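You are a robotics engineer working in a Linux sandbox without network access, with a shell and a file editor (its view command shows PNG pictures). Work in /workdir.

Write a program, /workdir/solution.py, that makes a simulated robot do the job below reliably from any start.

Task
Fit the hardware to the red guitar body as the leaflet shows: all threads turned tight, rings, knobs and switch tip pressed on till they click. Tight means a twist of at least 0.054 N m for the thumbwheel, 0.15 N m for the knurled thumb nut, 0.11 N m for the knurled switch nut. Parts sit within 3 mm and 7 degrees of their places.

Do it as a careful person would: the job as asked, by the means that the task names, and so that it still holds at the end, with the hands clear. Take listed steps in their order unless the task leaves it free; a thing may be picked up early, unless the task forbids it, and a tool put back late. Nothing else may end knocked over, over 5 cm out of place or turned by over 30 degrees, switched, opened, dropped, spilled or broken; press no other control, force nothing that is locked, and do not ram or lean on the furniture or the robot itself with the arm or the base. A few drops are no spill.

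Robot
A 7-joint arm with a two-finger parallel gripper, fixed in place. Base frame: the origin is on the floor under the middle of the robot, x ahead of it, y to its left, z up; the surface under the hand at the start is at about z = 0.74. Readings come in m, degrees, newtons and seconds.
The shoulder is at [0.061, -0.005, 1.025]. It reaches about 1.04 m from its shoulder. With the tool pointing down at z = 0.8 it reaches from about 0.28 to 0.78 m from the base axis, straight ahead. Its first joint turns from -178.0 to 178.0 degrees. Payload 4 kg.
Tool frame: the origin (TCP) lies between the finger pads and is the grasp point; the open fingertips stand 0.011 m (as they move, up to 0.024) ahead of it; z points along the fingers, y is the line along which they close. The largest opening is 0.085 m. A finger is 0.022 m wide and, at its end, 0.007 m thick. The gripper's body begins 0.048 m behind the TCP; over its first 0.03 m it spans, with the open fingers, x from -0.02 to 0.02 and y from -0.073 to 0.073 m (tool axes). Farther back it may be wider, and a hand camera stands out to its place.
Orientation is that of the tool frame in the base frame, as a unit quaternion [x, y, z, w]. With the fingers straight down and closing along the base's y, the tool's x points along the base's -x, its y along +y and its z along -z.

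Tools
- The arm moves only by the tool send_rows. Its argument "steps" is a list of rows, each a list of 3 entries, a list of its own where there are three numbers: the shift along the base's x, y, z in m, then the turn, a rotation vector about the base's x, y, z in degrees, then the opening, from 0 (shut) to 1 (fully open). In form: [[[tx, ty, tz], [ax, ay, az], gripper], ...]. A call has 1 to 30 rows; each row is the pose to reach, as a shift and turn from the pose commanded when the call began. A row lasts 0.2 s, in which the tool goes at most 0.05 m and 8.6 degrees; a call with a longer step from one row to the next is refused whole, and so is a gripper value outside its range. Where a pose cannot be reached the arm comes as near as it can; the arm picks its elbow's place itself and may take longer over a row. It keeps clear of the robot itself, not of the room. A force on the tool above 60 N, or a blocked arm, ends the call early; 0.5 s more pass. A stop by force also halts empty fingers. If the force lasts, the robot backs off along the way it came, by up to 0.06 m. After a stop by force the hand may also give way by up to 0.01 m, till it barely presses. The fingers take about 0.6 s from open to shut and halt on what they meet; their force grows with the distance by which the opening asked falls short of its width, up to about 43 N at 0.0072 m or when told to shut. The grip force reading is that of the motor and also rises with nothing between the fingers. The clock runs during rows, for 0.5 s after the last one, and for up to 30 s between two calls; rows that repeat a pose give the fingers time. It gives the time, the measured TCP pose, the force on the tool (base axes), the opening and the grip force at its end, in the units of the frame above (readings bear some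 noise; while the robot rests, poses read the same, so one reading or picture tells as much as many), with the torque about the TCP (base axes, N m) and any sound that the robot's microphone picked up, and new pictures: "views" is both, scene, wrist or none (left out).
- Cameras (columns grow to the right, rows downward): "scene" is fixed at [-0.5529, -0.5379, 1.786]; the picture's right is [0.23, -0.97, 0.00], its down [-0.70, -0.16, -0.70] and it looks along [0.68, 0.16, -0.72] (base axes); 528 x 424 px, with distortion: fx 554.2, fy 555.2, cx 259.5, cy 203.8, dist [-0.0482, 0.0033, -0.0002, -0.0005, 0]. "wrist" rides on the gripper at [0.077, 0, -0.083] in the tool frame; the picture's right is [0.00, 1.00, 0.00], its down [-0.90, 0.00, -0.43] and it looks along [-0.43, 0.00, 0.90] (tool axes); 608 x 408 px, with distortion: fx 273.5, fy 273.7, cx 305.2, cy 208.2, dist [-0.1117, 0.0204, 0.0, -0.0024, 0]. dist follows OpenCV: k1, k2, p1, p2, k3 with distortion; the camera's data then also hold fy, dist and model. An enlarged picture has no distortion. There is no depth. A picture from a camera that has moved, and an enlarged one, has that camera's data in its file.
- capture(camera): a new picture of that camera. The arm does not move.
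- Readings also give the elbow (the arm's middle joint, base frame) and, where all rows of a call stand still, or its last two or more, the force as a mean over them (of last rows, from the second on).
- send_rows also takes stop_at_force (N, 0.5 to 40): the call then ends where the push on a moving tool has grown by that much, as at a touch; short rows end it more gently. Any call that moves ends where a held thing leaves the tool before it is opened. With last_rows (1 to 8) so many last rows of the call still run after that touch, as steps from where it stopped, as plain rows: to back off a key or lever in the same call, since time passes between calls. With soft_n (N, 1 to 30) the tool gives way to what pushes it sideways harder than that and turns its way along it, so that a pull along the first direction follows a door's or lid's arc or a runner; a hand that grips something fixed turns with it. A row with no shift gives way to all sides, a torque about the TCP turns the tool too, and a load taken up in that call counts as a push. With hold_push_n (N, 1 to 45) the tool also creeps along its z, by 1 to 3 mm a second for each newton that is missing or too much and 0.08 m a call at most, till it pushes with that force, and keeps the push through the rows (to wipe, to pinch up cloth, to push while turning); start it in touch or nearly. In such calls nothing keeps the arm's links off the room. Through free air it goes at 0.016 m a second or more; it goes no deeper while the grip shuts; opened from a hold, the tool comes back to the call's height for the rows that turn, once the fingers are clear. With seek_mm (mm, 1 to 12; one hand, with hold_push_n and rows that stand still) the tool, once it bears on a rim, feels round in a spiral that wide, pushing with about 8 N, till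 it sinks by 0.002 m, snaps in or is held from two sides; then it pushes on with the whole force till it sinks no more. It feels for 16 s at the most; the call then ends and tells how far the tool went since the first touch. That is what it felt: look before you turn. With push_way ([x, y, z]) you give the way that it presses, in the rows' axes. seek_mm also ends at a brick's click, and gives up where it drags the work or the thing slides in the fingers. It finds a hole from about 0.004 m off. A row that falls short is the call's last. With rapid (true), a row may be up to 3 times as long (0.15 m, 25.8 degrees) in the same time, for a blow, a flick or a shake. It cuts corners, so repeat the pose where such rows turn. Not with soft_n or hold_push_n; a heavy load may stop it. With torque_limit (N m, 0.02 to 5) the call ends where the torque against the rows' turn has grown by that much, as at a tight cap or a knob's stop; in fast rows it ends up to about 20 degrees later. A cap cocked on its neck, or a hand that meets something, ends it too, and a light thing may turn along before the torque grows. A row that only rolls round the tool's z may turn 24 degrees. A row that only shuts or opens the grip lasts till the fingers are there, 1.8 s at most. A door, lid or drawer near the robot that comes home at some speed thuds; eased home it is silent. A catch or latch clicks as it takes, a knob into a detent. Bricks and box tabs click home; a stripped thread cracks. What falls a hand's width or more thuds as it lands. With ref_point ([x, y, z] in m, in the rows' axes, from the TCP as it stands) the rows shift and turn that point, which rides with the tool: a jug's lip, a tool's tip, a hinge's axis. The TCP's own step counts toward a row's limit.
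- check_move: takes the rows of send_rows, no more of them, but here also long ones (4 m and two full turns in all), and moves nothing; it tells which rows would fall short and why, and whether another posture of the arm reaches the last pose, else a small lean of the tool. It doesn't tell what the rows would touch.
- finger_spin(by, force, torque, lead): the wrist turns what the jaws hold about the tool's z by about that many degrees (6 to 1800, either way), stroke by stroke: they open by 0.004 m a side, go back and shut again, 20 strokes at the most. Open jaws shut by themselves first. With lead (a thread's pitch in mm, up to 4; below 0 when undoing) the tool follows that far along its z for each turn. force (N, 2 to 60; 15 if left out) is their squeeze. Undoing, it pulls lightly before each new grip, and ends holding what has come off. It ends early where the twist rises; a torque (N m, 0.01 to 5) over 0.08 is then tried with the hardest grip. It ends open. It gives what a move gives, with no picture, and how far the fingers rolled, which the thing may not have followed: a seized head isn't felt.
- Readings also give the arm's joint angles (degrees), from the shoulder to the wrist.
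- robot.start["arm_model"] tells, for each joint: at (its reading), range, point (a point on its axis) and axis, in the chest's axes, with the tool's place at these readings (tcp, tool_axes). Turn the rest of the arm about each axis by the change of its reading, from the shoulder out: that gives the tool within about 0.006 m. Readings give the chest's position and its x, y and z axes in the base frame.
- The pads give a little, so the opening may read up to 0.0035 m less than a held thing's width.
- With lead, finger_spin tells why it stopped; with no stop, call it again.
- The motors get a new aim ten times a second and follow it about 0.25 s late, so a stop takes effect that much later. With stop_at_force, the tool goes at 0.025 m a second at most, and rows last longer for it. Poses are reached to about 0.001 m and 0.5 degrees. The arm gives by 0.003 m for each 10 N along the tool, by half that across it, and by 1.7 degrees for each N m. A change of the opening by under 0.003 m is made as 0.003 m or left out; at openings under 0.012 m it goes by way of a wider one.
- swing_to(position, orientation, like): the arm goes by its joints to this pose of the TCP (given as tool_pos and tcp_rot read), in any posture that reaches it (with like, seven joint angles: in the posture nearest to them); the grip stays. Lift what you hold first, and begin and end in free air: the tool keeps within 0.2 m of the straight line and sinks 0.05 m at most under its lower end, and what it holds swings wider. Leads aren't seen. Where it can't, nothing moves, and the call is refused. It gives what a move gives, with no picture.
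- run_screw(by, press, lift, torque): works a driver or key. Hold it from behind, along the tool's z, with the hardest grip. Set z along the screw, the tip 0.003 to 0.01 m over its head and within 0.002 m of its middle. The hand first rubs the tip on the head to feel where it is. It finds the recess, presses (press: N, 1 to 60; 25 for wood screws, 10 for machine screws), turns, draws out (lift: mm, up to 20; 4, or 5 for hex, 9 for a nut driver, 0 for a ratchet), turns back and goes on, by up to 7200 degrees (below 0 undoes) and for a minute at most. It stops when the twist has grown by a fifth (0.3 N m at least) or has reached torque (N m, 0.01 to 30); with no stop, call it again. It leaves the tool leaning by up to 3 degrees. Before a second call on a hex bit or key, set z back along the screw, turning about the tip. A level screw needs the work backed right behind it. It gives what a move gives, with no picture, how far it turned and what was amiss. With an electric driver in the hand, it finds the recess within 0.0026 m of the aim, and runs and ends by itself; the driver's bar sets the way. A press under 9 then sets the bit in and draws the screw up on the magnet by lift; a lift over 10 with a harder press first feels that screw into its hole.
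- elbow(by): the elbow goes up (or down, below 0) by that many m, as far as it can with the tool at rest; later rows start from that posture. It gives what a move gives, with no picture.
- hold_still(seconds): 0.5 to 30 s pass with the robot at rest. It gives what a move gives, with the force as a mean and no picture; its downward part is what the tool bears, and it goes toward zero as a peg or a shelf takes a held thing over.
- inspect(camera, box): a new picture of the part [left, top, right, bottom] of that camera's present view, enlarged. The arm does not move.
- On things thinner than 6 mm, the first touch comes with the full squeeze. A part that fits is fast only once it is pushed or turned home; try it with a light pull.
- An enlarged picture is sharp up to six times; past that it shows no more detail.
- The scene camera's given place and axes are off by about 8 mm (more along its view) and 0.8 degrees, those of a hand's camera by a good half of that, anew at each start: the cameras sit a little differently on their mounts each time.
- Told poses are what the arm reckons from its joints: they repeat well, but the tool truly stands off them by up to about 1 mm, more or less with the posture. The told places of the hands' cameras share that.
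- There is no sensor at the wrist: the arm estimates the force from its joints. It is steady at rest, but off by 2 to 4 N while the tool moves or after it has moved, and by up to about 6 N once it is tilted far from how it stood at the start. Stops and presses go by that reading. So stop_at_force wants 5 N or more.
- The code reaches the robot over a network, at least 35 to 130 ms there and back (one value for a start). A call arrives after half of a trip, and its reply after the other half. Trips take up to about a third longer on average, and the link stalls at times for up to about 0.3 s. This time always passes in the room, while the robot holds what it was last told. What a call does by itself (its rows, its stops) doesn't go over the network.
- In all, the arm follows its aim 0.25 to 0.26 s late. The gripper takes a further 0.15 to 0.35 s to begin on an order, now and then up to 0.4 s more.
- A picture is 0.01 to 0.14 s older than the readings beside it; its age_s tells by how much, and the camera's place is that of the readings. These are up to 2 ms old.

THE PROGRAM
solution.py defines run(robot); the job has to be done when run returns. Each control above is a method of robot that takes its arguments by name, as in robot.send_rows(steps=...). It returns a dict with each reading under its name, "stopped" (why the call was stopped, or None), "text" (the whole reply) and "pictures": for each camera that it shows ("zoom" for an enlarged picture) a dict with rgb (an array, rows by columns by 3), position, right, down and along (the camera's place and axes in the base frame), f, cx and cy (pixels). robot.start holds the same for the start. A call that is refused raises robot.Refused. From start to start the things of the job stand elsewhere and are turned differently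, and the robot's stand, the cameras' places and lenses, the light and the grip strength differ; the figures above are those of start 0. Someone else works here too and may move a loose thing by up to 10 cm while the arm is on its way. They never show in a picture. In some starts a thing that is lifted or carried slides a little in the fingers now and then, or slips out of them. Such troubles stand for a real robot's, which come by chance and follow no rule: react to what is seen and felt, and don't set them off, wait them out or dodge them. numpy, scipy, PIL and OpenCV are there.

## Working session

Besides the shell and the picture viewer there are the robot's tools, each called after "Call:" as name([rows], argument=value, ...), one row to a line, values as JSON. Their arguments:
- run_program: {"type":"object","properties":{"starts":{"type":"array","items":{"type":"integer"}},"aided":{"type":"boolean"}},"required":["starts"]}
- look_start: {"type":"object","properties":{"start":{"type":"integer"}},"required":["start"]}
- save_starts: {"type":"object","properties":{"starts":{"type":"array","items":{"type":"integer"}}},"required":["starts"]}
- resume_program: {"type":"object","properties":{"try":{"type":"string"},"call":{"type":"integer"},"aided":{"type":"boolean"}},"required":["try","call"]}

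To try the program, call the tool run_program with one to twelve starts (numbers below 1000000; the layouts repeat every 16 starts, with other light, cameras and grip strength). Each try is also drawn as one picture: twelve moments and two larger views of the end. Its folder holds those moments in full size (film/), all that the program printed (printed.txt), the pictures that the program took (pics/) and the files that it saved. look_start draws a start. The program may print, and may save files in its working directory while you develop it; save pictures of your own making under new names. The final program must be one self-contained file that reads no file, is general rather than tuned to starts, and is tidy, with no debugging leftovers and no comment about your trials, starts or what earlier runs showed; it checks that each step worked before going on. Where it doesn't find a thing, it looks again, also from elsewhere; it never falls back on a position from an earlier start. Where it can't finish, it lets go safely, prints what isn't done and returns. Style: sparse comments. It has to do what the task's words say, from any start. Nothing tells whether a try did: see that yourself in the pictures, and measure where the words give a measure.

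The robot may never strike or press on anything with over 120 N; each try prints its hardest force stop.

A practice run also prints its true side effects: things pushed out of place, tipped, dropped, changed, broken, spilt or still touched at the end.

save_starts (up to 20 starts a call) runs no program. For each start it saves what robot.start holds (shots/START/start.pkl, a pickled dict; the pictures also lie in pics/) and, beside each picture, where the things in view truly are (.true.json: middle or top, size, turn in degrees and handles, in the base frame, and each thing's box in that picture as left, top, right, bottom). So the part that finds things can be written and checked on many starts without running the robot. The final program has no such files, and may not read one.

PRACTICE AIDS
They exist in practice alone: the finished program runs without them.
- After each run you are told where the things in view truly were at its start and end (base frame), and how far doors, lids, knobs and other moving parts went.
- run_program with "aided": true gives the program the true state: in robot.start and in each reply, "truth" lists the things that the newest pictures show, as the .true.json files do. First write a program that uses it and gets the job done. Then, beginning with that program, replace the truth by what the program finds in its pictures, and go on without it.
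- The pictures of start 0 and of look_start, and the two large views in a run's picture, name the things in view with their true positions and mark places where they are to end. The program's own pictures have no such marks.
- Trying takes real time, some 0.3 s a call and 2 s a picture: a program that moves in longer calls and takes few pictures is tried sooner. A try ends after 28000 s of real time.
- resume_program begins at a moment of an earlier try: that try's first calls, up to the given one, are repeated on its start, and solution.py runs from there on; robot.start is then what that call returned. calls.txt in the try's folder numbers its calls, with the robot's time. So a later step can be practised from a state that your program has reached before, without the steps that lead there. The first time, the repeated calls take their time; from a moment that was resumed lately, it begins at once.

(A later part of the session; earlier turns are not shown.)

```bash
cd /workdir && wc -l src/*.py dev/*.py && cat mk.sh
```

```text
   131 src/10_geometry.py
    97 src/20_view.py
    94 src/30_shapes.py
    84 src/35_kinds.py
   173 src/40_fit.py
   117 src/45_find.py
    91 src/50_room.py
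   178 src/60_hand.py
    85 src/70_grips.py
   155 src/80_bench.py
   119 src/85_handling.py
   198 src/87_fitting.py
     2 dev/_state.py
    64 dev/devtools.py
    14 dev/e1.py
    14 dev/e10.py
    31 dev/e11.py
    21 dev/e12.py
    17 dev/e2.py
    24 dev/e3.py
    28 dev/e4.py
    16 dev/e5.py
    38 dev/e6.py
    21 dev/e7.py
    11 dev/e8.py
    16 dev/e9.py
    58 dev/fit0.py
     0 dev/fixstart.py
    10 dev/geo.py
    45 dev/lib0.py
    19 dev/m1.py
    10 dev/m2.py
     6 dev/m3.py
    25 dev/m4.py
    29 dev/m5.py
    20 dev/m6.py
    20 dev/m7.py
     6 dev/mkres.py
    21 dev/off.py
     8 dev/sub.py
    28 dev/t_body.py
    57 dev/t_dims.py
    23 dev/t_find.py
    16 dev/t_grips.py
    14 dev/t_leaf.py
    10 dev/t_reach.py
    13 dev/t_rest.py
    14 dev/t_room.py
    10 dev/t_shapes.py
     4 dev/t_v.py
    12 dev/tile.py
    12 dev/v1.py
    10 dev/v2.py
     6 dev/v3.py
  2345 total
#!/bin/bash
cd /workdir; cat src/*.py "$@" > solution.py; python3 -c "import ast;ast.parse(open('solution.py').read())"
```

```bash
cd /workdir && cat src/00*.py src/10_geometry.py src/20_view.py src/30_shapes.py
```

```text
"""Fits the hardware to the red guitar body in the leaflet's order."""
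from collections import namedtuple
from functools import lru_cache
from itertools import product

import cv2
import numpy as np
from scipy import fft, ndimage
from scipy.spatial import ConvexHull
from scipy.spatial.transform import Rotation

MM = 1e-3
TABLE_Z = 0.74
BODY_HEIGHT = 0.046
UP = np.array([0.0, 0.0, 1.0])


class Setback(Exception):
    """A step did not work out; it may be tried again."""


class Defeat(Exception):
    """The job cannot be finished."""


# ---------------------------------------------------------------- geometry

def frame(p=(0, 0, 0), rot=None):
    T = np.eye(4)
    T[:3, 3] = p
    if rot is not None:
        T[:3, :3] = rot
    return T


def rotation(vector):
    return cv2.Rodrigues(np.asarray(vector, float))[0]


def rotvec(R):
    return Rotation.from_matrix(R[:3, :3]).as_rotvec()


def about(axis, degrees):
    return frame(rot=rotation(np.eye(3)[axis] * np.radians(degrees)))


def level(p, yaw=0.0):
    return frame(p) @ about(2, yaw)


def nudge(v):
    return frame(v[:3], rotation(v[3:6]))


def inverse(T):
    return frame(-T[:3, :3].T @ T[:3, 3], T[:3, :3].T)


def carried(T, points):
    return np.asarray(points) @ T[:3, :3].T + T[:3, 3]


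def lifted(T, height):
    return frame(UP * height) @ T


def unit(v):
    return v / (np.linalg.norm(v, axis=-1, keepdims=True) + 1e-12)


def wrapped(degrees, period=360.0):
    return (degrees + period / 2) % period - period / 2


def heading(v):
    return np.degrees(np.arctan2(v[1], v[0]))


def tilt_of(T):
    return np.degrees(np.arccos(np.clip(abs(T[2, 2]), 0, 1)))


def apart(A, B):
    return np.linalg.norm(A[:3, 3] - B[:3, 3])


def arc(a, b):
    """Rotation vector that takes direction a to b the short way."""
    axis = np.cross(a, b)
    return unit(axis) * np.arctan2(np.linalg.norm(axis), np.dot(a, b))


def pointing(p, yaw, lean=0.0):
    """Tool pose, fingers down, camera side toward yaw; lean tips the fingers toward that side."""
    return level(p, yaw) @ about(0, 180) @ about(1, lean)


def circle(diameter, x=0.0, y=0.0, n=36):
    t = np.arange(n) * 2 * np.pi / n
    return np.c_[x + diameter / 2 * np.cos(t), y + diameter / 2 * np.sin(t)]


def rounded(a, b, r, x=0.0, y=0.0):
    corners = []
    for k, (sx, sy) in enumerate([(1, 1), (-1, 1), (-1, -1), (1, -1)]):
        t = np.linspace(0, np.pi / 2, 7) + k * np.pi / 2
        corners.append(np.c_[x + sx * (a / 2 - r) + r * np.cos(t), y + sy * (b / 2 - r) + r * np.sin(t)])
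    return np.vstack(corners)


def along(outline, z, step):
    """Evenly spaced points and tangents (m) on a closed outline given in mm."""
    ring = np.vstack([outline, outline[:1]]).astype(float)
    s = np.r_[0, np.cumsum(np.linalg.norm(np.diff(ring, axis=0), axis=1))]
    n = max(12, int(s[-1] / step))
    at = (np.arange(n) + 0.5) * s[-1] / n

    def point(t):
        return np.c_[np.interp(t % s[-1], s, ring[:, 0]), np.interp(t % s[-1], s, ring[:, 1]), np.full(n, z)]
    return point(at) * MM, unit(point(at + 0.3) - point(at - 0.3))


def padded(points, margin):
    return np.vstack([points + (x, y, 0) for x in (-margin, margin) for y in (-margin, margin)])


def grid(xs, ys, z=0.0):
    x, y = np.meshgrid(xs, ys)
    return np.stack([x, y, np.full_like(x, z, dtype=float)], axis=-1)


# ---------------------------------------------------------------- pictures

NOMINAL_MOUNT = frame([0.077, 0, -0.0824]) @ about(1, -25.47) @ about(2, 90)


def told_pose(picture):
    axes = np.array([picture[k] for k in ("right", "down", "along")]).T
    return frame(picture["position"], Rotation.from_matrix(axes).as_matrix())


class View:
    """A picture and the pose of its camera."""

    def __init__(self, picture, camera, tool=None, opening=None):
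        self.rgb = picture["rgb"]
        self.smooth = cv2.GaussianBlur(self.rgb.astype(np.float32), (0, 0), 0.9)
        self.size = np.array(self.rgb.shape[1::-1])
        self.f = picture["f"]
        self.centre = np.array([picture["cx"], picture["cy"]])
        self.k = picture.get("dist", (0, 0))[:2]
        self.camera, self.tool, self.opening = camera, tool, opening
        self.screens = []
        self.clear = np.ones(self.rgb.shape[:2], np.uint8)
        if tool is not None:
            for box in finger_boxes(opening, 0.001):
                self.blank(carried(tool, box))

    def blank(self, corners):
        hull = cv2.convexHull(np.clip(self.project(corners), -9000, 9000).astype(np.int32))
        cv2.fillConvexPoly(self.clear, hull, 0)

    def project(self, points, camera=None):
        q = carried(inverse(self.camera if camera is None else camera), points)
        n = q[..., :2] / np.maximum(q[..., 2:], 0.005)
        if self.k[0]:
            r2 = np.minimum((n * n).sum(-1, keepdims=True), 2.0)
            n = n * (1 + self.k[0] * r2 + self.k[1] * r2 * r2)
        return n * self.f + self.centre

    def shows(self, uv, margin=3):
        inside = ((uv >= margin) & (uv < self.size - 1 - margin)).all(-1)
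        i = np.clip(uv, 0, self.size - 1).astype(int)
        return inside & (self.clear[i[..., 1], i[..., 0]] > 0)

    def screened(self, points):
        """Which points lie behind the posed shapes listed in screens."""
        hidden = np.zeros(len(points), bool)
        for shape, pose in self.screens:
            back = inverse(pose)
            for solid in shape.solids:
                hidden |= solid.hides(carried(back, points), carried(back, self.camera[:3, 3]))
        return hidden

    def sample(self, uv):
        flat = uv.astype(np.float32).reshape(len(uv), -1, 2)
        colours = cv2.remap(self.smooth, flat, None, cv2.INTER_LINEAR, borderMode=cv2.BORDER_REPLICATE)
        return colours.reshape(uv.shape[:-1] + (3,))

    def rectified(self, points):
        uv = self.project(points)
        return self.sample(uv), self.shows(uv)


def fingertip(opening):
    """How far the fingertips stand ahead of the TCP."""
    return 0.0104 + np.sqrt(0.0575 ** 2 - (opening / 2 - 0.0055) ** 2) - 0.044


def box(x, y, z):
    return np.array([(a, b, c) for a in x for b in y for c in z], float)


def finger_boxes(opening, grow=0.0):
    """Corners of convex pieces that enclose the two fingers, in the tool frame, from the tips back."""
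    tip, y = fingertip(opening), opening / 2

    def section(x, inner, outer, z):
        return box([-x - grow, x + grow], [inner - grow / 2, outer + grow], [z + grow])
    heel, knee = section(0.0135, y, y + 0.021, tip - 0.034), section(0.02, y, y + 0.033, tip - 0.046)
    pieces = [(section(0.011, y, y + 0.0075, tip), section(0.011, y, y + 0.0075, tip - 0.038)),
              (section(0.008, y + 0.006, y + 0.014, tip - 0.009), heel), (heel, knee),
              (knee, section(0.02, 0, y / 3 + 0.063, -0.075)),
              (section(0.02, 0, y / 3 + 0.063, -0.075), section(0.02, 0, y / 3 + 0.055, -0.097))]
    return [np.vstack(piece) * (1, side, 1) for piece in pieces for side in (1, -1)]


def correlate(field, templates):
    """Slides each centred template over the field."""
    h, w = field.shape
    size = [fft.next_fast_len(n + len(templates[0])) for n in (h, w)]
    spectrum = fft.fft2(field.astype(np.complex64), size)
    for template in templates:
        c = len(template) // 2
        kernel = fft.fft2(np.conj(template[::-1, ::-1]).astype(np.complex64), size)
        yield fft.ifft2(spectrum * kernel).real[c:c + h, c:c + w]


# ---------------------------------------------------------------- shapes (mm, z up from the foot)

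class Solid:
    """A convex prism, or a cone where the upper outline is scaled; foot and top tell which rims show."""

    def __init__(self, outline, z0, z1, taper=1.0, step=1.5, foot=True, top=True):
        self.outline, self.z0, self.z1, self.foot, self.top = np.asarray(outline, float), z0, z1, foot, top
        self.lower, self.tangent = along(self.outline, z0, step)
        middle = self.outline.mean(0) * MM
        self.upper = np.c_[middle + (self.lower[:, :2] - middle) * taper, np.full(len(self.lower), z1 * MM)]
        self.normal = unit(np.cross(self.tangent, self.upper - self.lower))
        self.round = np.ptp(np.linalg.norm(self.outline - self.outline.mean(0), axis=1)) < 0.1
        self.rungs = np.linspace(0, 1, int((z1 - z0) / step) + 2)[1:-1, None]
        thin = max(1, len(self.lower) // 40)
        self.corners = np.vstack([self.lower[::thin], self.upper[::thin]])
        self.planes = np.unique(ConvexHull(self.corners).equations.round(6), axis=0)

    def edges(self, eye):
        facing = ((eye - self.lower) * self.normal).sum(1)
        front = facing > 0
        top = (front | (eye[2] > self.z1 * MM)) & self.top
        foot = (front | (eye[2] < self.z0 * MM)) & self.foot
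        yield self.upper[top], self.tangent[top]
        yield self.lower[foot], self.tangent[foot]
        if self.round:
            for i in np.flatnonzero(front != np.roll(front, 1)):
                w = facing[i] / (facing[i] - facing[i - 1])
                a, b = ((1 - w) * ring[i] + w * ring[i - 1] for ring in (self.lower, self.upper))
                yield a + self.rungs * (b - a), np.tile(unit(b - a), (len(self.rungs), 1))

    def hides(self, points, eye):
        depth = points @ self.planes[:, :3].T + self.planes[:, 3] + 0.3 * MM
        rate = (eye - points) @ self.planes[:, :3].T
        t = -depth / np.where(np.abs(rate) < 1e-12, 1e-12, rate)
        return np.where(rate < 0, t, 0).max(1).clip(0) < np.where(rate >= 0, t, 1).min(1)


class Shape:
    """Solids, and lines drawn on their tops (holes, studs)."""

    def __init__(self, solids, marks=(), step=1.2):
        self.solids = solids
        self.marks = [along(outline, z, step) for outline, z in marks]

    def edges(self, eye):
        groups = [(None, p, t) for p, t in self.marks if eye[2] > p[0, 2]]
        groups += [(solid, p, t) for solid in self.solids for p, t in solid.edges(eye)]
        points, tangents = [], []
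        for owner, p, t in groups:
            for solid in self.solids:
                if solid is not owner and len(p):
                    free = ~solid.hides(p, eye)
                    p, t = p[free], t[free]
            points.append(p)
            tangents.append(t)
        return np.vstack(points), np.vstack(tangents)


BODY_OUTLINE = np.array([
    (-224, 0), (-219, -58), (-203, -102), (-178, -134), (-150, -152), (-120, -156), (-88, -153), (-55, -141),
    (-20, -118), (15, -103), (45, -104), (80, -113), (115, -118), (141, -112), (150, -96), (138, -80),
    (110, -66), (101, -52), (110, -37), (152, -33), (152, 30), (140, 55), (172, 78), (182, 102), (165, 123),
    (135, 130), (100, 125), (65, 113), (30, 107), (-5, 115), (-45, 138), (-80, 152), (-115, 157), (-148, 152),
    (-178, 136), (-203, 104), (-219, 60)], float)
STUDS = [(-133, 41), (-133, -41)]
POSTS = [(-89, 37), (-89, -37)]
SWITCH = (129, 92)
POTS = [(-177, -84), (-134, -113), (-83, -113), (-35, -92)]
PEGS = [(5, -61), (53, -84), (93, -69)]
CAVITIES = [(-45, 0), (45, 0)]
CAVITY_DEPTH = 20
FREE_PATCHES = [(-183, 5), (15, 76), (-105, 103)]
RIMS = {at: (rounded(39.3, 71.3, 3, *at), 0) for at in CAVITIES}
CAVITY_RIMS = Shape([], RIMS.values(), step=2.5)
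CAVITY_WALLS = Shape([Solid(rounded(*block, 0.1, x + dx, dy), -CAVITY_DEPTH, 0, step=10) for x, _ in CAVITIES
                      for block, dx, dy in [((24, 120), -31.7, 0), ((24, 120), 31.7, 0),
                                            ((80, 40), 0, -55.7), ((80, 40), 0, 55.7)]])


def collar(at, diameter, z0, z1):
    return [Solid(circle(diameter, *at), z0, z1, step=0.8, foot=False)]


def pin(at, diameter, z0, z1, chamfer, top):
    return collar(at, diameter, z0, z1 - chamfer) + [
        Solid(circle(diameter, *at), z1 - chamfer, z1, top / diameter, 0.6, foot=False)]


FITTINGS = {at: collar(at, 13.4, 0, 2.1) + pin(at, 7.9, 2.1, 21.1, 1.6, 6) for at in STUDS}
FITTINGS.update({at: collar(at, 9.4, 0, 3.1) + pin(at, 4, 3.1, 19.1, 1.3, 2) for at in POSTS})
FITTINGS.update({at: collar(at, 10.5, 0, 7.2) + pin(at, 4.4, 7.2, 13.2, 1.3, 2.6) for at in PEGS})
FITTINGS.update({at: pin(at, 6, 2.3, 12.2, 1.3, 4.2) for at in POTS})
FITTINGS[SWITCH] = pin(SWITCH, 11.7, 0, 9, 1.3, 10) + collar(SWITCH, 5.9, 9, 12.1) + pin(SWITCH, 3.6, 12.1, 21, 1.1, 2.2)cat: 'src/00*.py': No such file or directory
```

```bash
cd /workdir && cat src/35_kinds.py src/40_fit.py src/45_find.py
```

```text
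def disc(diameter, height, hole):
    return Shape([Solid(circle(diameter), 0, height, step=0.8)], [(circle(hole), height)], step=0.8)


def holes(diameter, places, z):
    return [(circle(diameter, *at), z) for at in places]


GUARD_OUTLINE = np.array([
    (-59, 10), (-56.4, 2.9), (-50.7, -4.7), (-43.6, -10), (-34.3, -13.6), (-22.1, -16.4), (0, -20.4), (20.7, -23.6),
    (37.9, -25.3), (49.3, -25.3), (55.7, -22.9), (59.6, -17.9), (59.4, -10.7), (56.4, -1.4), (50.7, 7.9),
    (43.9, 16.1), (33.6, 20.1), (17.9, 23.1), (0, 24.4), (-22, 24.4), (-42.1, 23.1), (-53.6, 20.7), (-59.6, 16.7)])
GUARD_HOLES = [(-43.8, 12.4), (4.2, -10.6), (44.2, 4.4)]
POLES = [(x, y) for x in (-9, 9) for y in (-25, -15, -5, 5, 15, 25)]
SADDLES = [rounded(5.1, 8.3, 0.5, 0, y) for y in np.arange(-2.5, 3) * 10.5]


def rest(a, b, pegs):
    """A dark plate with stepped pegs."""
    solids = [Solid(rounded(a, b, 0.1), 0, 1.3, foot=False)]
    for x, y, shoulder, pin in pegs:
        solids += [Solid(circle(shoulder, x, y), 1.3, 8, foot=False), Solid(circle(pin, x, y), 8, 13, foot=False)]
    return Shape(solids)


def blue(rgb):
    return rgb[2] > 1.45 * rgb[0]


def orange(rgb):
    return rgb[0] > 1.2 * rgb[1] and rgb[0] > 1.9 * rgb[2]


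def golden(rgb):
    return rgb[0] > 1.5 * rgb[2]


def neutral(rgb):
    return not blue(rgb) and not golden(rgb)


def dark(rgb):
    return neutral(rgb) and rgb.mean() < 135


def pale(rgb):
    return neutral(rgb) and rgb.mean() > 120


class Kind:
    """A sort of thing. Period is the turn after which it looks the same, 0 where it is round."""

    def __init__(self, name, count, shape, period, tint=None, perch=0, lying=np.eye(4)):
        self.name, self.count, self.shape, self.period, self.tint = name, count, shape, period, tint
        self.perch, self.lying = perch * MM, lying
        self.corners = np.vstack([solid.corners for solid in shape.solids])
        self.height = self.corners[:, 2].max()
        self.width = np.ptp(self.corners[:, :2], axis=0).min()
        self.radius = np.linalg.norm(carried(lying, self.corners)[:, :2], axis=1).max()


WHEEL = Kind("thumbwheel", 2, disc(17.8, 5, 4.6), 0, perch=4)
THUMB_NUT = Kind("thumb nut", 2, disc(20.8, 10, 8.6), 0)
SWITCH_NUT = Kind("switch nut", 1, disc(18.8, 6.5, 12.6), 0)
WASHER = Kind("switch washer", 1, disc(36, 2, 12.8), 0, pale, perch=6)
KNOB = Kind("knob", 4, Shape([Solid(circle(24.85), 0, 12.9, 0.99, 0.8)]), 0)
TIP = Kind("switch tip", 1, Shape([Solid(circle(9.3), 0, 13.6, step=0.6), Solid(circle(9.3), 13.6, 17, 0.55, 0.6, False)]),
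           360, orange, lying=frame([-0.0085, 0, 0.0045]) @ about(1, 90))
PAD = Kind("pad", 2, Shape([Solid(rounded(37.2, 69.1, 3.5), 0.8, 7.8)]), 180, blue)
PICKUP = Kind("pickup", 2, Shape([Solid(rounded(37.7, 69.6, 4), 0.7, 21.5)], holes(4.9, POLES, 22.2), step=2.0), 180, neutral)
RING = Kind("ring", 2, Shape([Solid(rounded(47.6, 87.7, 3.2), 0.3, 7)], [(rounded(39.2, 71.2, 3), 7)], step=1.5), 180, pale)
TAILPIECE = Kind("tailpiece", 1, Shape(
    [Solid(rounded(18.4, 103, 9.1), 0, 7.6), Solid(rounded(18, 58.2, 2), 7.6, 14.5, foot=False, top=False)],
    holes(9.1, [(0, -41), (0, 41)], 7.6), step=0.7), 180)
BRIDGE = Kind("bridge", 1, Shape(
    [Solid(rounded(11.9, 87.2, 5.9), 0, 10)] + [Solid(saddle, 10, 12.8, foot=False) for saddle in SADDLES],
    holes(5, [(0, -37), (0, 37)], 10), step=0.6), 180)
GUARD = Kind("pickguard", 1, Shape([Solid(GUARD_OUTLINE, 0.6, 2.5)], holes(5, GUARD_HOLES, 2.5), step=0.5), 360, pale, 8)
KINDS = [GUARD, RING, PICKUP, PAD, TAILPIECE, BRIDGE, WASHER, THUMB_NUT, SWITCH_NUT, WHEEL, KNOB, TIP]
RESTS = [Kind("strip", 2, rest(23.8, 73.5, [(0, 24.7, 14, 7), (0, -25.3, 10.6, 3)]), 360, dark),
         Kind("plate", 1, rest(78.5, 73.5, [(-27.3, -15, 19, 11), (27, -24.8, 16, 11), (20.4, 24.7, 8.6, 3)]),
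              360, dark)]

# ---------------------------------------------------------------- fitting shapes to pictures

def edge_field(rgb, seen, soft):
    """Saturated edge strength with twice the edge's direction as its phase."""
    gx, gy = (cv2.Sobel(rgb, cv2.CV_32F, *d) / 8 for d in ((1, 0), (0, 1)))
    z = (gx * gx - gy * gy).sum(-1) + 2j * (gx * gy).sum(-1)
    return z / (np.abs(z) + soft ** 2) * cv2.erode(seen.astype(np.uint8), np.ones((3, 3)))


def edge_template(points, tangents, step, radius):
    template = np.zeros((2 * radius + 1,) * 2, np.complex64)
    uv = points[:, :2] / step + radius
    phase = -np.exp(2j * np.arctan2(tangents[:, 1], tangents[:, 0])) / len(uv)
    i, w = np.floor(uv).astype(int), uv % 1
    for a in (0, 1):
        for b in (0, 1):
            np.add.at(template, (i[:, 1] + b, i[:, 0] + a), phase * abs(1 - a - w[:, 0]) * abs(1 - b - w[:, 1]))
    return template


class Match:
    """The visible edges of a posed shape, paired with edges in a view."""

    def __init__(self, view, shape, pose, reach):
        self.view = view
        eye = carried(inverse(pose), view.camera[:3, 3])
        points, tangents = shape.edges(eye)
        uv = view.project(carried(pose, points))
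        seen = view.shows(uv) & ~view.screened(carried(pose, points))
        self.points, uv = points[seen], uv[seen]
        self.scale = view.f / np.linalg.norm(eye - points.mean(0))
        self.reach = max(2.0, reach * self.scale)
        if len(uv):
            way = unit(view.project(carried(pose, self.points + 1e-4 * tangents[seen])) - uv)
            self.normal = way[:, ::-1] * (1, -1)
            self.pair(uv)

    def pair(self, uv):
        d = np.arange(-self.reach - 1.5, self.reach + 1.6, 0.5)
        line = uv[:, None] + d[:, None] * self.normal[:, None]
        side = 1.5 * self.normal[:, None, ::-1] * (-1, 1)
        colours = sum(self.view.sample(line + k * side) for k in (-1, 0, 1)) / 3
        g = np.linalg.norm(colours[:, 2:] - colours[:, :-2], axis=2)
        mid, d = g[:, 1:-1], d[2:-2]
        peaks = ((mid >= g[:, 2:]) & (mid >= g[:, :-2])) * mid
        i, n = (np.sqrt(peaks) * np.exp(-(d / self.reach) ** 2)).argmax(1), np.arange(len(uv))
        a, b, c = g[n, i], g[n, i + 1], g[n, i + 2]
        self.offset = d[i] + 0.5 * np.clip(0.5 * (a - c) / np.minimum(a - 2 * b + c, -1e-6), -1, 1)
        self.target = uv + self.offset[:, None] * self.normal
        self.ridges = peaks ** 2 / (peaks ** 2 + 25)
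        self.weight = self.ridges[n, i]

    def misses(self, pose, camera=None):
        return ((self.view.project(carried(pose, self.points), camera) - self.target) * self.normal).sum(1)

    def merits(self, shifts, blur):
        """Summed edge strength for rows of shifts (px) along the normals."""
        sigma = max(1.2, 2 * blur * self.scale)
        ridges = ndimage.gaussian_filter1d(self.ridges, sigma, mode="constant") * sigma * 2.5
        columns = np.clip(np.round(2 * (shifts + self.reach - 0.5)).astype(int), 0, ridges.shape[1] - 1)
        return np.minimum(ridges, 1)[np.arange(len(ridges)), columns].sum(1)


def matches_of(views, shape, pose, reach):
    return [m for m in (Match(view, shape, pose, reach * MM) for view in views) if len(m.points)]


def slopes(function, x):
    return np.array([function(x + e) - function(x - e) for e in np.eye(len(x)) * 1e-6]).T / 2e-6


def settle(misses, weight, scale, x, centre, spread, rounds=3):
    """Robust least squares with a Gaussian prior on x."""
    for _ in range(rounds):
        r, J = misses(x), slopes(misses, x)
        w = weight / (scale ** 2 + r ** 2)
        x = x - np.linalg.solve(J.T @ (J * w[:, None]) + np.diag(spread ** -2.0),
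                                J.T @ (w * r) + (x - centre) / spread ** 2)
    return x


def scatter(matches, posed, spread):
    """The best of many trial poses, drawn ever closer together."""
    random, best = np.random.default_rng(0), np.zeros(6)
    rates = [slopes(lambda v: m.misses(posed(v)), best) for m in matches]
    count = sum(len(m.points) for m in matches)
    for width, blur in ((1.0, 0.35), (0.45, 0.22), (0.2, 0.12)):
        trials = np.vstack([best, best + random.normal(size=(1200, 6)) * spread * width])
        merit = sum(m.merits(trials @ J.T, blur * MM) for m, J in zip(matches, rates)) / count
        best = trials[(merit - 0.004 * ((trials / spread) ** 2).sum(1)).argmax()]
    return best


def support(views, shape, pose):
    """Share of the shape's visible edges that the pictures bear out."""
    hits = [m.weight * (np.abs(m.offset) < max(1.0, 0.35 * MM * m.scale)) for m in matches_of(views, shape, pose, 0.7)]
    hits = np.concatenate(hits + [np.zeros(0)])
    return hits.mean() if len(hits) > 15 else 0.0


def refine(views, shape, pose, spread, axes=np.eye(4), search=True):
    """Fits a pose; spread is its doubt in mm and degrees along axes given in the shape's frame."""
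    spread = np.maximum(np.r_[np.multiply(spread[:3], MM), np.radians(spread[3:])], 1e-6)
    x, before, after = np.zeros(6), pose @ axes, inverse(axes)

    def posed(v):
        return before @ nudge(v) @ after
    matches = matches_of(views, shape, pose, 3 * spread[:3].max() / MM + 2) if search else []
    if matches:
        x = scatter(matches, posed, spread)
    for reach in (0.9, 0.6, 0.4):
        matches = matches_of(views, shape, posed(x), reach)
        if matches:
            x = settle(lambda v: np.concatenate([m.misses(posed(v)) for m in matches]),
                       np.concatenate([m.weight for m in matches]),
                       np.concatenate([np.full(len(m.points), max(0.6, m.reach / 4)) for m in matches]),
                       x, np.zeros(6), spread, rounds=2)
    return posed(x)


def rough_body(view):
    """The body's pose from its red silhouette."""
    step = 0.006
    xs, ys = np.arange(-0.7, 1.1, step), np.arange(-1.0, 1.0, step)
    rgb, seen = view.rectified(grid(xs, ys, TABLE_Z + 0.8 * BODY_HEIGHT))
    red = np.clip((rgb[..., 0] / (rgb[..., 1:].max(-1) + 8) - 1.15) / 0.35, 0, 1)
    yaws = np.arange(-180, 180, 3)
    templates = []
    for yaw in yaws:
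        corners = BODY_OUTLINE @ about(2, yaw)[:2, :2].T * MM / step + 45
        inside = cv2.fillPoly(np.zeros((91, 91), np.uint8), [np.int32(np.round(corners))], 1)
        templates.append((2.0 * inside - cv2.dilate(inside, np.ones((7, 7)))) / inside.sum())
    scores = correlate((2 * red - 1) * seen, templates)
    score, yaw, at = max((s.max(), yaw, s.argmax()) for yaw, s in zip(yaws, scores))
    row, col = divmod(at, len(xs))
    return score, level([xs[col], ys[row], TABLE_Z + BODY_HEIGHT], yaw)


def locate_body(view, guess, reach=0.03, turn=8, heights=range(-20, 21, 4)):
    """The body's pose from the rims of its two pickup cavities."""
    step = 0.001
    span = np.arange(-0.08 - reach, 0.08 + reach, step)
    points, tangents = CAVITY_RIMS.edges(UP)
    yaws = np.arange(-turn, turn + 0.1, 1.0)
    templates = [edge_template(carried(about(2, a), points), carried(about(2, a), tangents), step, 80) for a in yaws]
    found = []
    for z in np.multiply(heights, MM):
        field = edge_field(*view.rectified(carried(guess, grid(span, span, z))), soft=6)
        _, yaw, at = max((s.max(), yaw, s.argmax()) for yaw, s in zip(yaws, correlate(field, templates)))
        row, col = divmod(at, len(span))
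        pose = refine([view], CAVITY_RIMS, guess @ level([span[col], span[row], z], yaw), (1, 1, 3, 0.5, 0.5, 0.7))
        found.append((support([view], CAVITY_RIMS, pose), pose))
    return max(found, key=lambda f: f[0])


def calibrate(views, poses):
    """The hand camera's mount and the body's pose that suit all the views."""
    def mount(v):
        return NOMINAL_MOUNT @ nudge(v[:6])

    def body(v):
        return start @ nudge(v[6:])
    start = level(np.r_[np.mean([T[:2, 3] for T in poses], 0), TABLE_Z + BODY_HEIGHT], heading(poses[0][:3, 0]))
    matches = [Match(view, CAVITY_RIMS, pose, 0.6 * MM) for view, pose in zip(views, poses)]
    spread = np.r_[[0.005] * 3, [0.01] * 3, 0.05, 0.05, 2e-5, 2e-5, 2e-5, 0.1]
    x = np.zeros(12)
    for scale in (30, 5, 1):
        x = settle(lambda v: np.concatenate([m.misses(body(v), m.view.tool @ mount(v)) for m in matches]),
                   np.concatenate([m.weight for m in matches]), scale, x, np.zeros(12), spread)
    error = max(np.median(np.abs(m.misses(body(x), m.view.tool @ mount(x)))) / m.scale for m in matches)
    return mount(x), body(x), error



# ---------------------------------------------------------------- finding parts

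class Part:
    """A thing of some kind, where it was last seen."""

    def __init__(self, kind, pose, views=(), likeness=1.0):
        self.kind, self.pose, self.views = kind, pose, views
        if views:
            self.score = (likeness + support(views, kind.shape, pose)) / 2
            self.colour = colour_of(views, kind, pose)

    @property
    def middle(self):
        return carried(self.pose, UP * self.kind.height / 2)

    def clashes(self, other):
        """Whether the two sightings cannot both be true."""
        kinds = {self.kind, other.kind}
        if len(kinds) > 1 and (kinds & set(RESTS) or RING in kinds and not kinds & {PAD, PICKUP}):
            return False
        small, large = sorted((self, other), key=lambda part: part.kind.radius)
        outline = carried(large.pose, large.kind.corners)[:, :2] / MM
        inside = cv2.pointPolygonTest(cv2.convexHull(np.float32(outline)), tuple(small.middle[:2] / MM), True)
        return inside > -0.2 * small.kind.width / MM


def mosaic_edges(views, points):
    field = np.zeros(points.shape[:2], np.complex64)
    for view in views:
        rgb, seen = view.rectified(points)
        if seen.any():
            edges = edge_field(rgb, seen, soft=5)
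            field = np.where(np.abs(edges) > np.abs(field), edges, field)
    return field


def colour_of(views, kind, pose):
    """Median colour of a part's upper side."""
    scale = {RING: (0.9, 0.91, 1), TIP: (0.5, 0.5, 0.5)}.get(kind, (0.82, 0.82, 1))
    points = carried(pose, kind.shape.solids[0].upper * scale)
    colours = np.vstack([rgb[seen] for rgb, seen in (view.rectified(points) for view in views)])
    return np.median(colours, 0) if len(colours) else np.full(3, np.nan)


def candidates(views, kind, region, half, count):
    """Likely poses of a kind lying within half (x, y) of a level frame on the surface."""
    step = np.clip(kind.radius / 18, 0.0006, 0.0016)
    points, tangents = kind.shape.edges(carried(inverse(kind.lying), 10 * UP))
    points, tangents = carried(kind.lying, points), tangents @ kind.lying[:3, :3].T
    z = 0.006 if kind is TIP else kind.shape.solids[0].z1 * MM
    face = (np.abs(points[:, 2] - z) < (0.01 if kind is TIP else 0.001)) & (np.abs(tangents[:, 2]) < 0.7)
    period = 180 if kind in RESTS else kind.period
    yaws = np.arange(0, period or 1, np.degrees(1.6 * step / kind.radius))
    radius = int(kind.radius / step) + 3
    templates = [edge_template(carried(about(2, a), points[face]), carried(about(2, a), tangents[face]), step, radius)
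                 for a in yaws]
    xs, ys = (np.arange(-h - kind.radius, h + kind.radius, step) for h in half)
    field = mosaic_edges(views, carried(region, grid(xs, ys, z + kind.perch)))
    best, turn = np.full(field.shape, -1.0), np.zeros(field.shape)
    for yaw, score in zip(yaws, correlate(field, templates)):
        turn[score > best] = yaw
        best = np.maximum(best, score)
    found = []
    while len(found) < count and best.max() > 0.4:
        row, col = divmod(best.argmax(), len(xs))
        pose = region @ level([xs[col], ys[row], kind.perch], turn[row, col]) @ kind.lying
        if kind.tint is None or kind.tint(colour_of(views, kind, pose)):
            found.append((best.max(), pose))
        cv2.circle(best, (int(col), int(row)), int(0.008 / step), -1.0, -1)
    return found


def fit_part(views, kind, pose, floor, leeway):
    """Fits a loose part: flat on the floor or on a rest, unless a tilted pose does better by the leeway."""
    lying = kind.lying if tilt_of(pose) > 60 else np.eye(4)
    axes = frame(UP * kind.height / 2, lying[:3, :3].T)
    centre = pose @ axes
    turn = min(8.0, np.degrees(0.001 / kind.radius)) if kind.period else 0
    snug = (1, 1, 0.25, 0.1, 0.1, turn)

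    def flat(z, yaw=0):
        return level(np.r_[centre[:2, 3], floor + z], heading(centre[:3, 0]) + yaw) @ lying

    def rated(start, spread, bonus):
        fit = refine(views, kind.shape, start, spread, axes)
        sunk = max(0.0, floor - 0.001 - carried(fit, kind.corners)[:, 2].min())
        return support(views, kind.shape, fit) + bonus - 0.1 * sunk / MM, fit
    fits = [rated(flat(z), snug, leeway - z) for z in ((0, 0.0013, 0.008) if kind.perch else (0,))]
    if kind in RESTS or tilt_of(pose) > 60:
        fits.append(rated(flat(0, 180), snug, leeway))
    elif max(merit for merit, _ in fits) < 0.97:
        fits.append(rated(pose, (1, 1, 2, 3, 3, turn), 0))
        for a in np.arange(6 * (kind in (WHEEL, WASHER))) * np.pi / 3:
            tipped = nudge(np.radians(25 if kind is WHEEL else 12) * np.r_[0, 0, 0, np.cos(a), np.sin(a), 0])
            fits.append(rated(flat(0.004) @ axes @ tipped @ inverse(axes), (0.7, 0.7, 1, 5, 5, 0), 0))
    return max(fits, key=lambda fit: fit[0])[1]


def sightings(views, kinds, region, half, leeway=0.3):
    found = []
    for kind in kinds:
        for likeness, pose in candidates(views, kind, region, half, kind.count + 1):
            if likeness > 0.45:
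                found.append(Part(kind, fit_part(views, kind, pose, region[2, 3], leeway), views, likeness))
    return found


def sifted(found, known=()):
    """The best sightings that agree with each other, with what is known and with the number of each kind."""
    kept = list(known)
    for part in sorted(found, key=lambda p: -p.score):
        have = sum(other.kind is part.kind for other in kept)
        if part.score > 0.6 and have < part.kind.count and not any(part.clashes(other) for other in kept):
            kept.append(part)
    return kept[len(known):]
```

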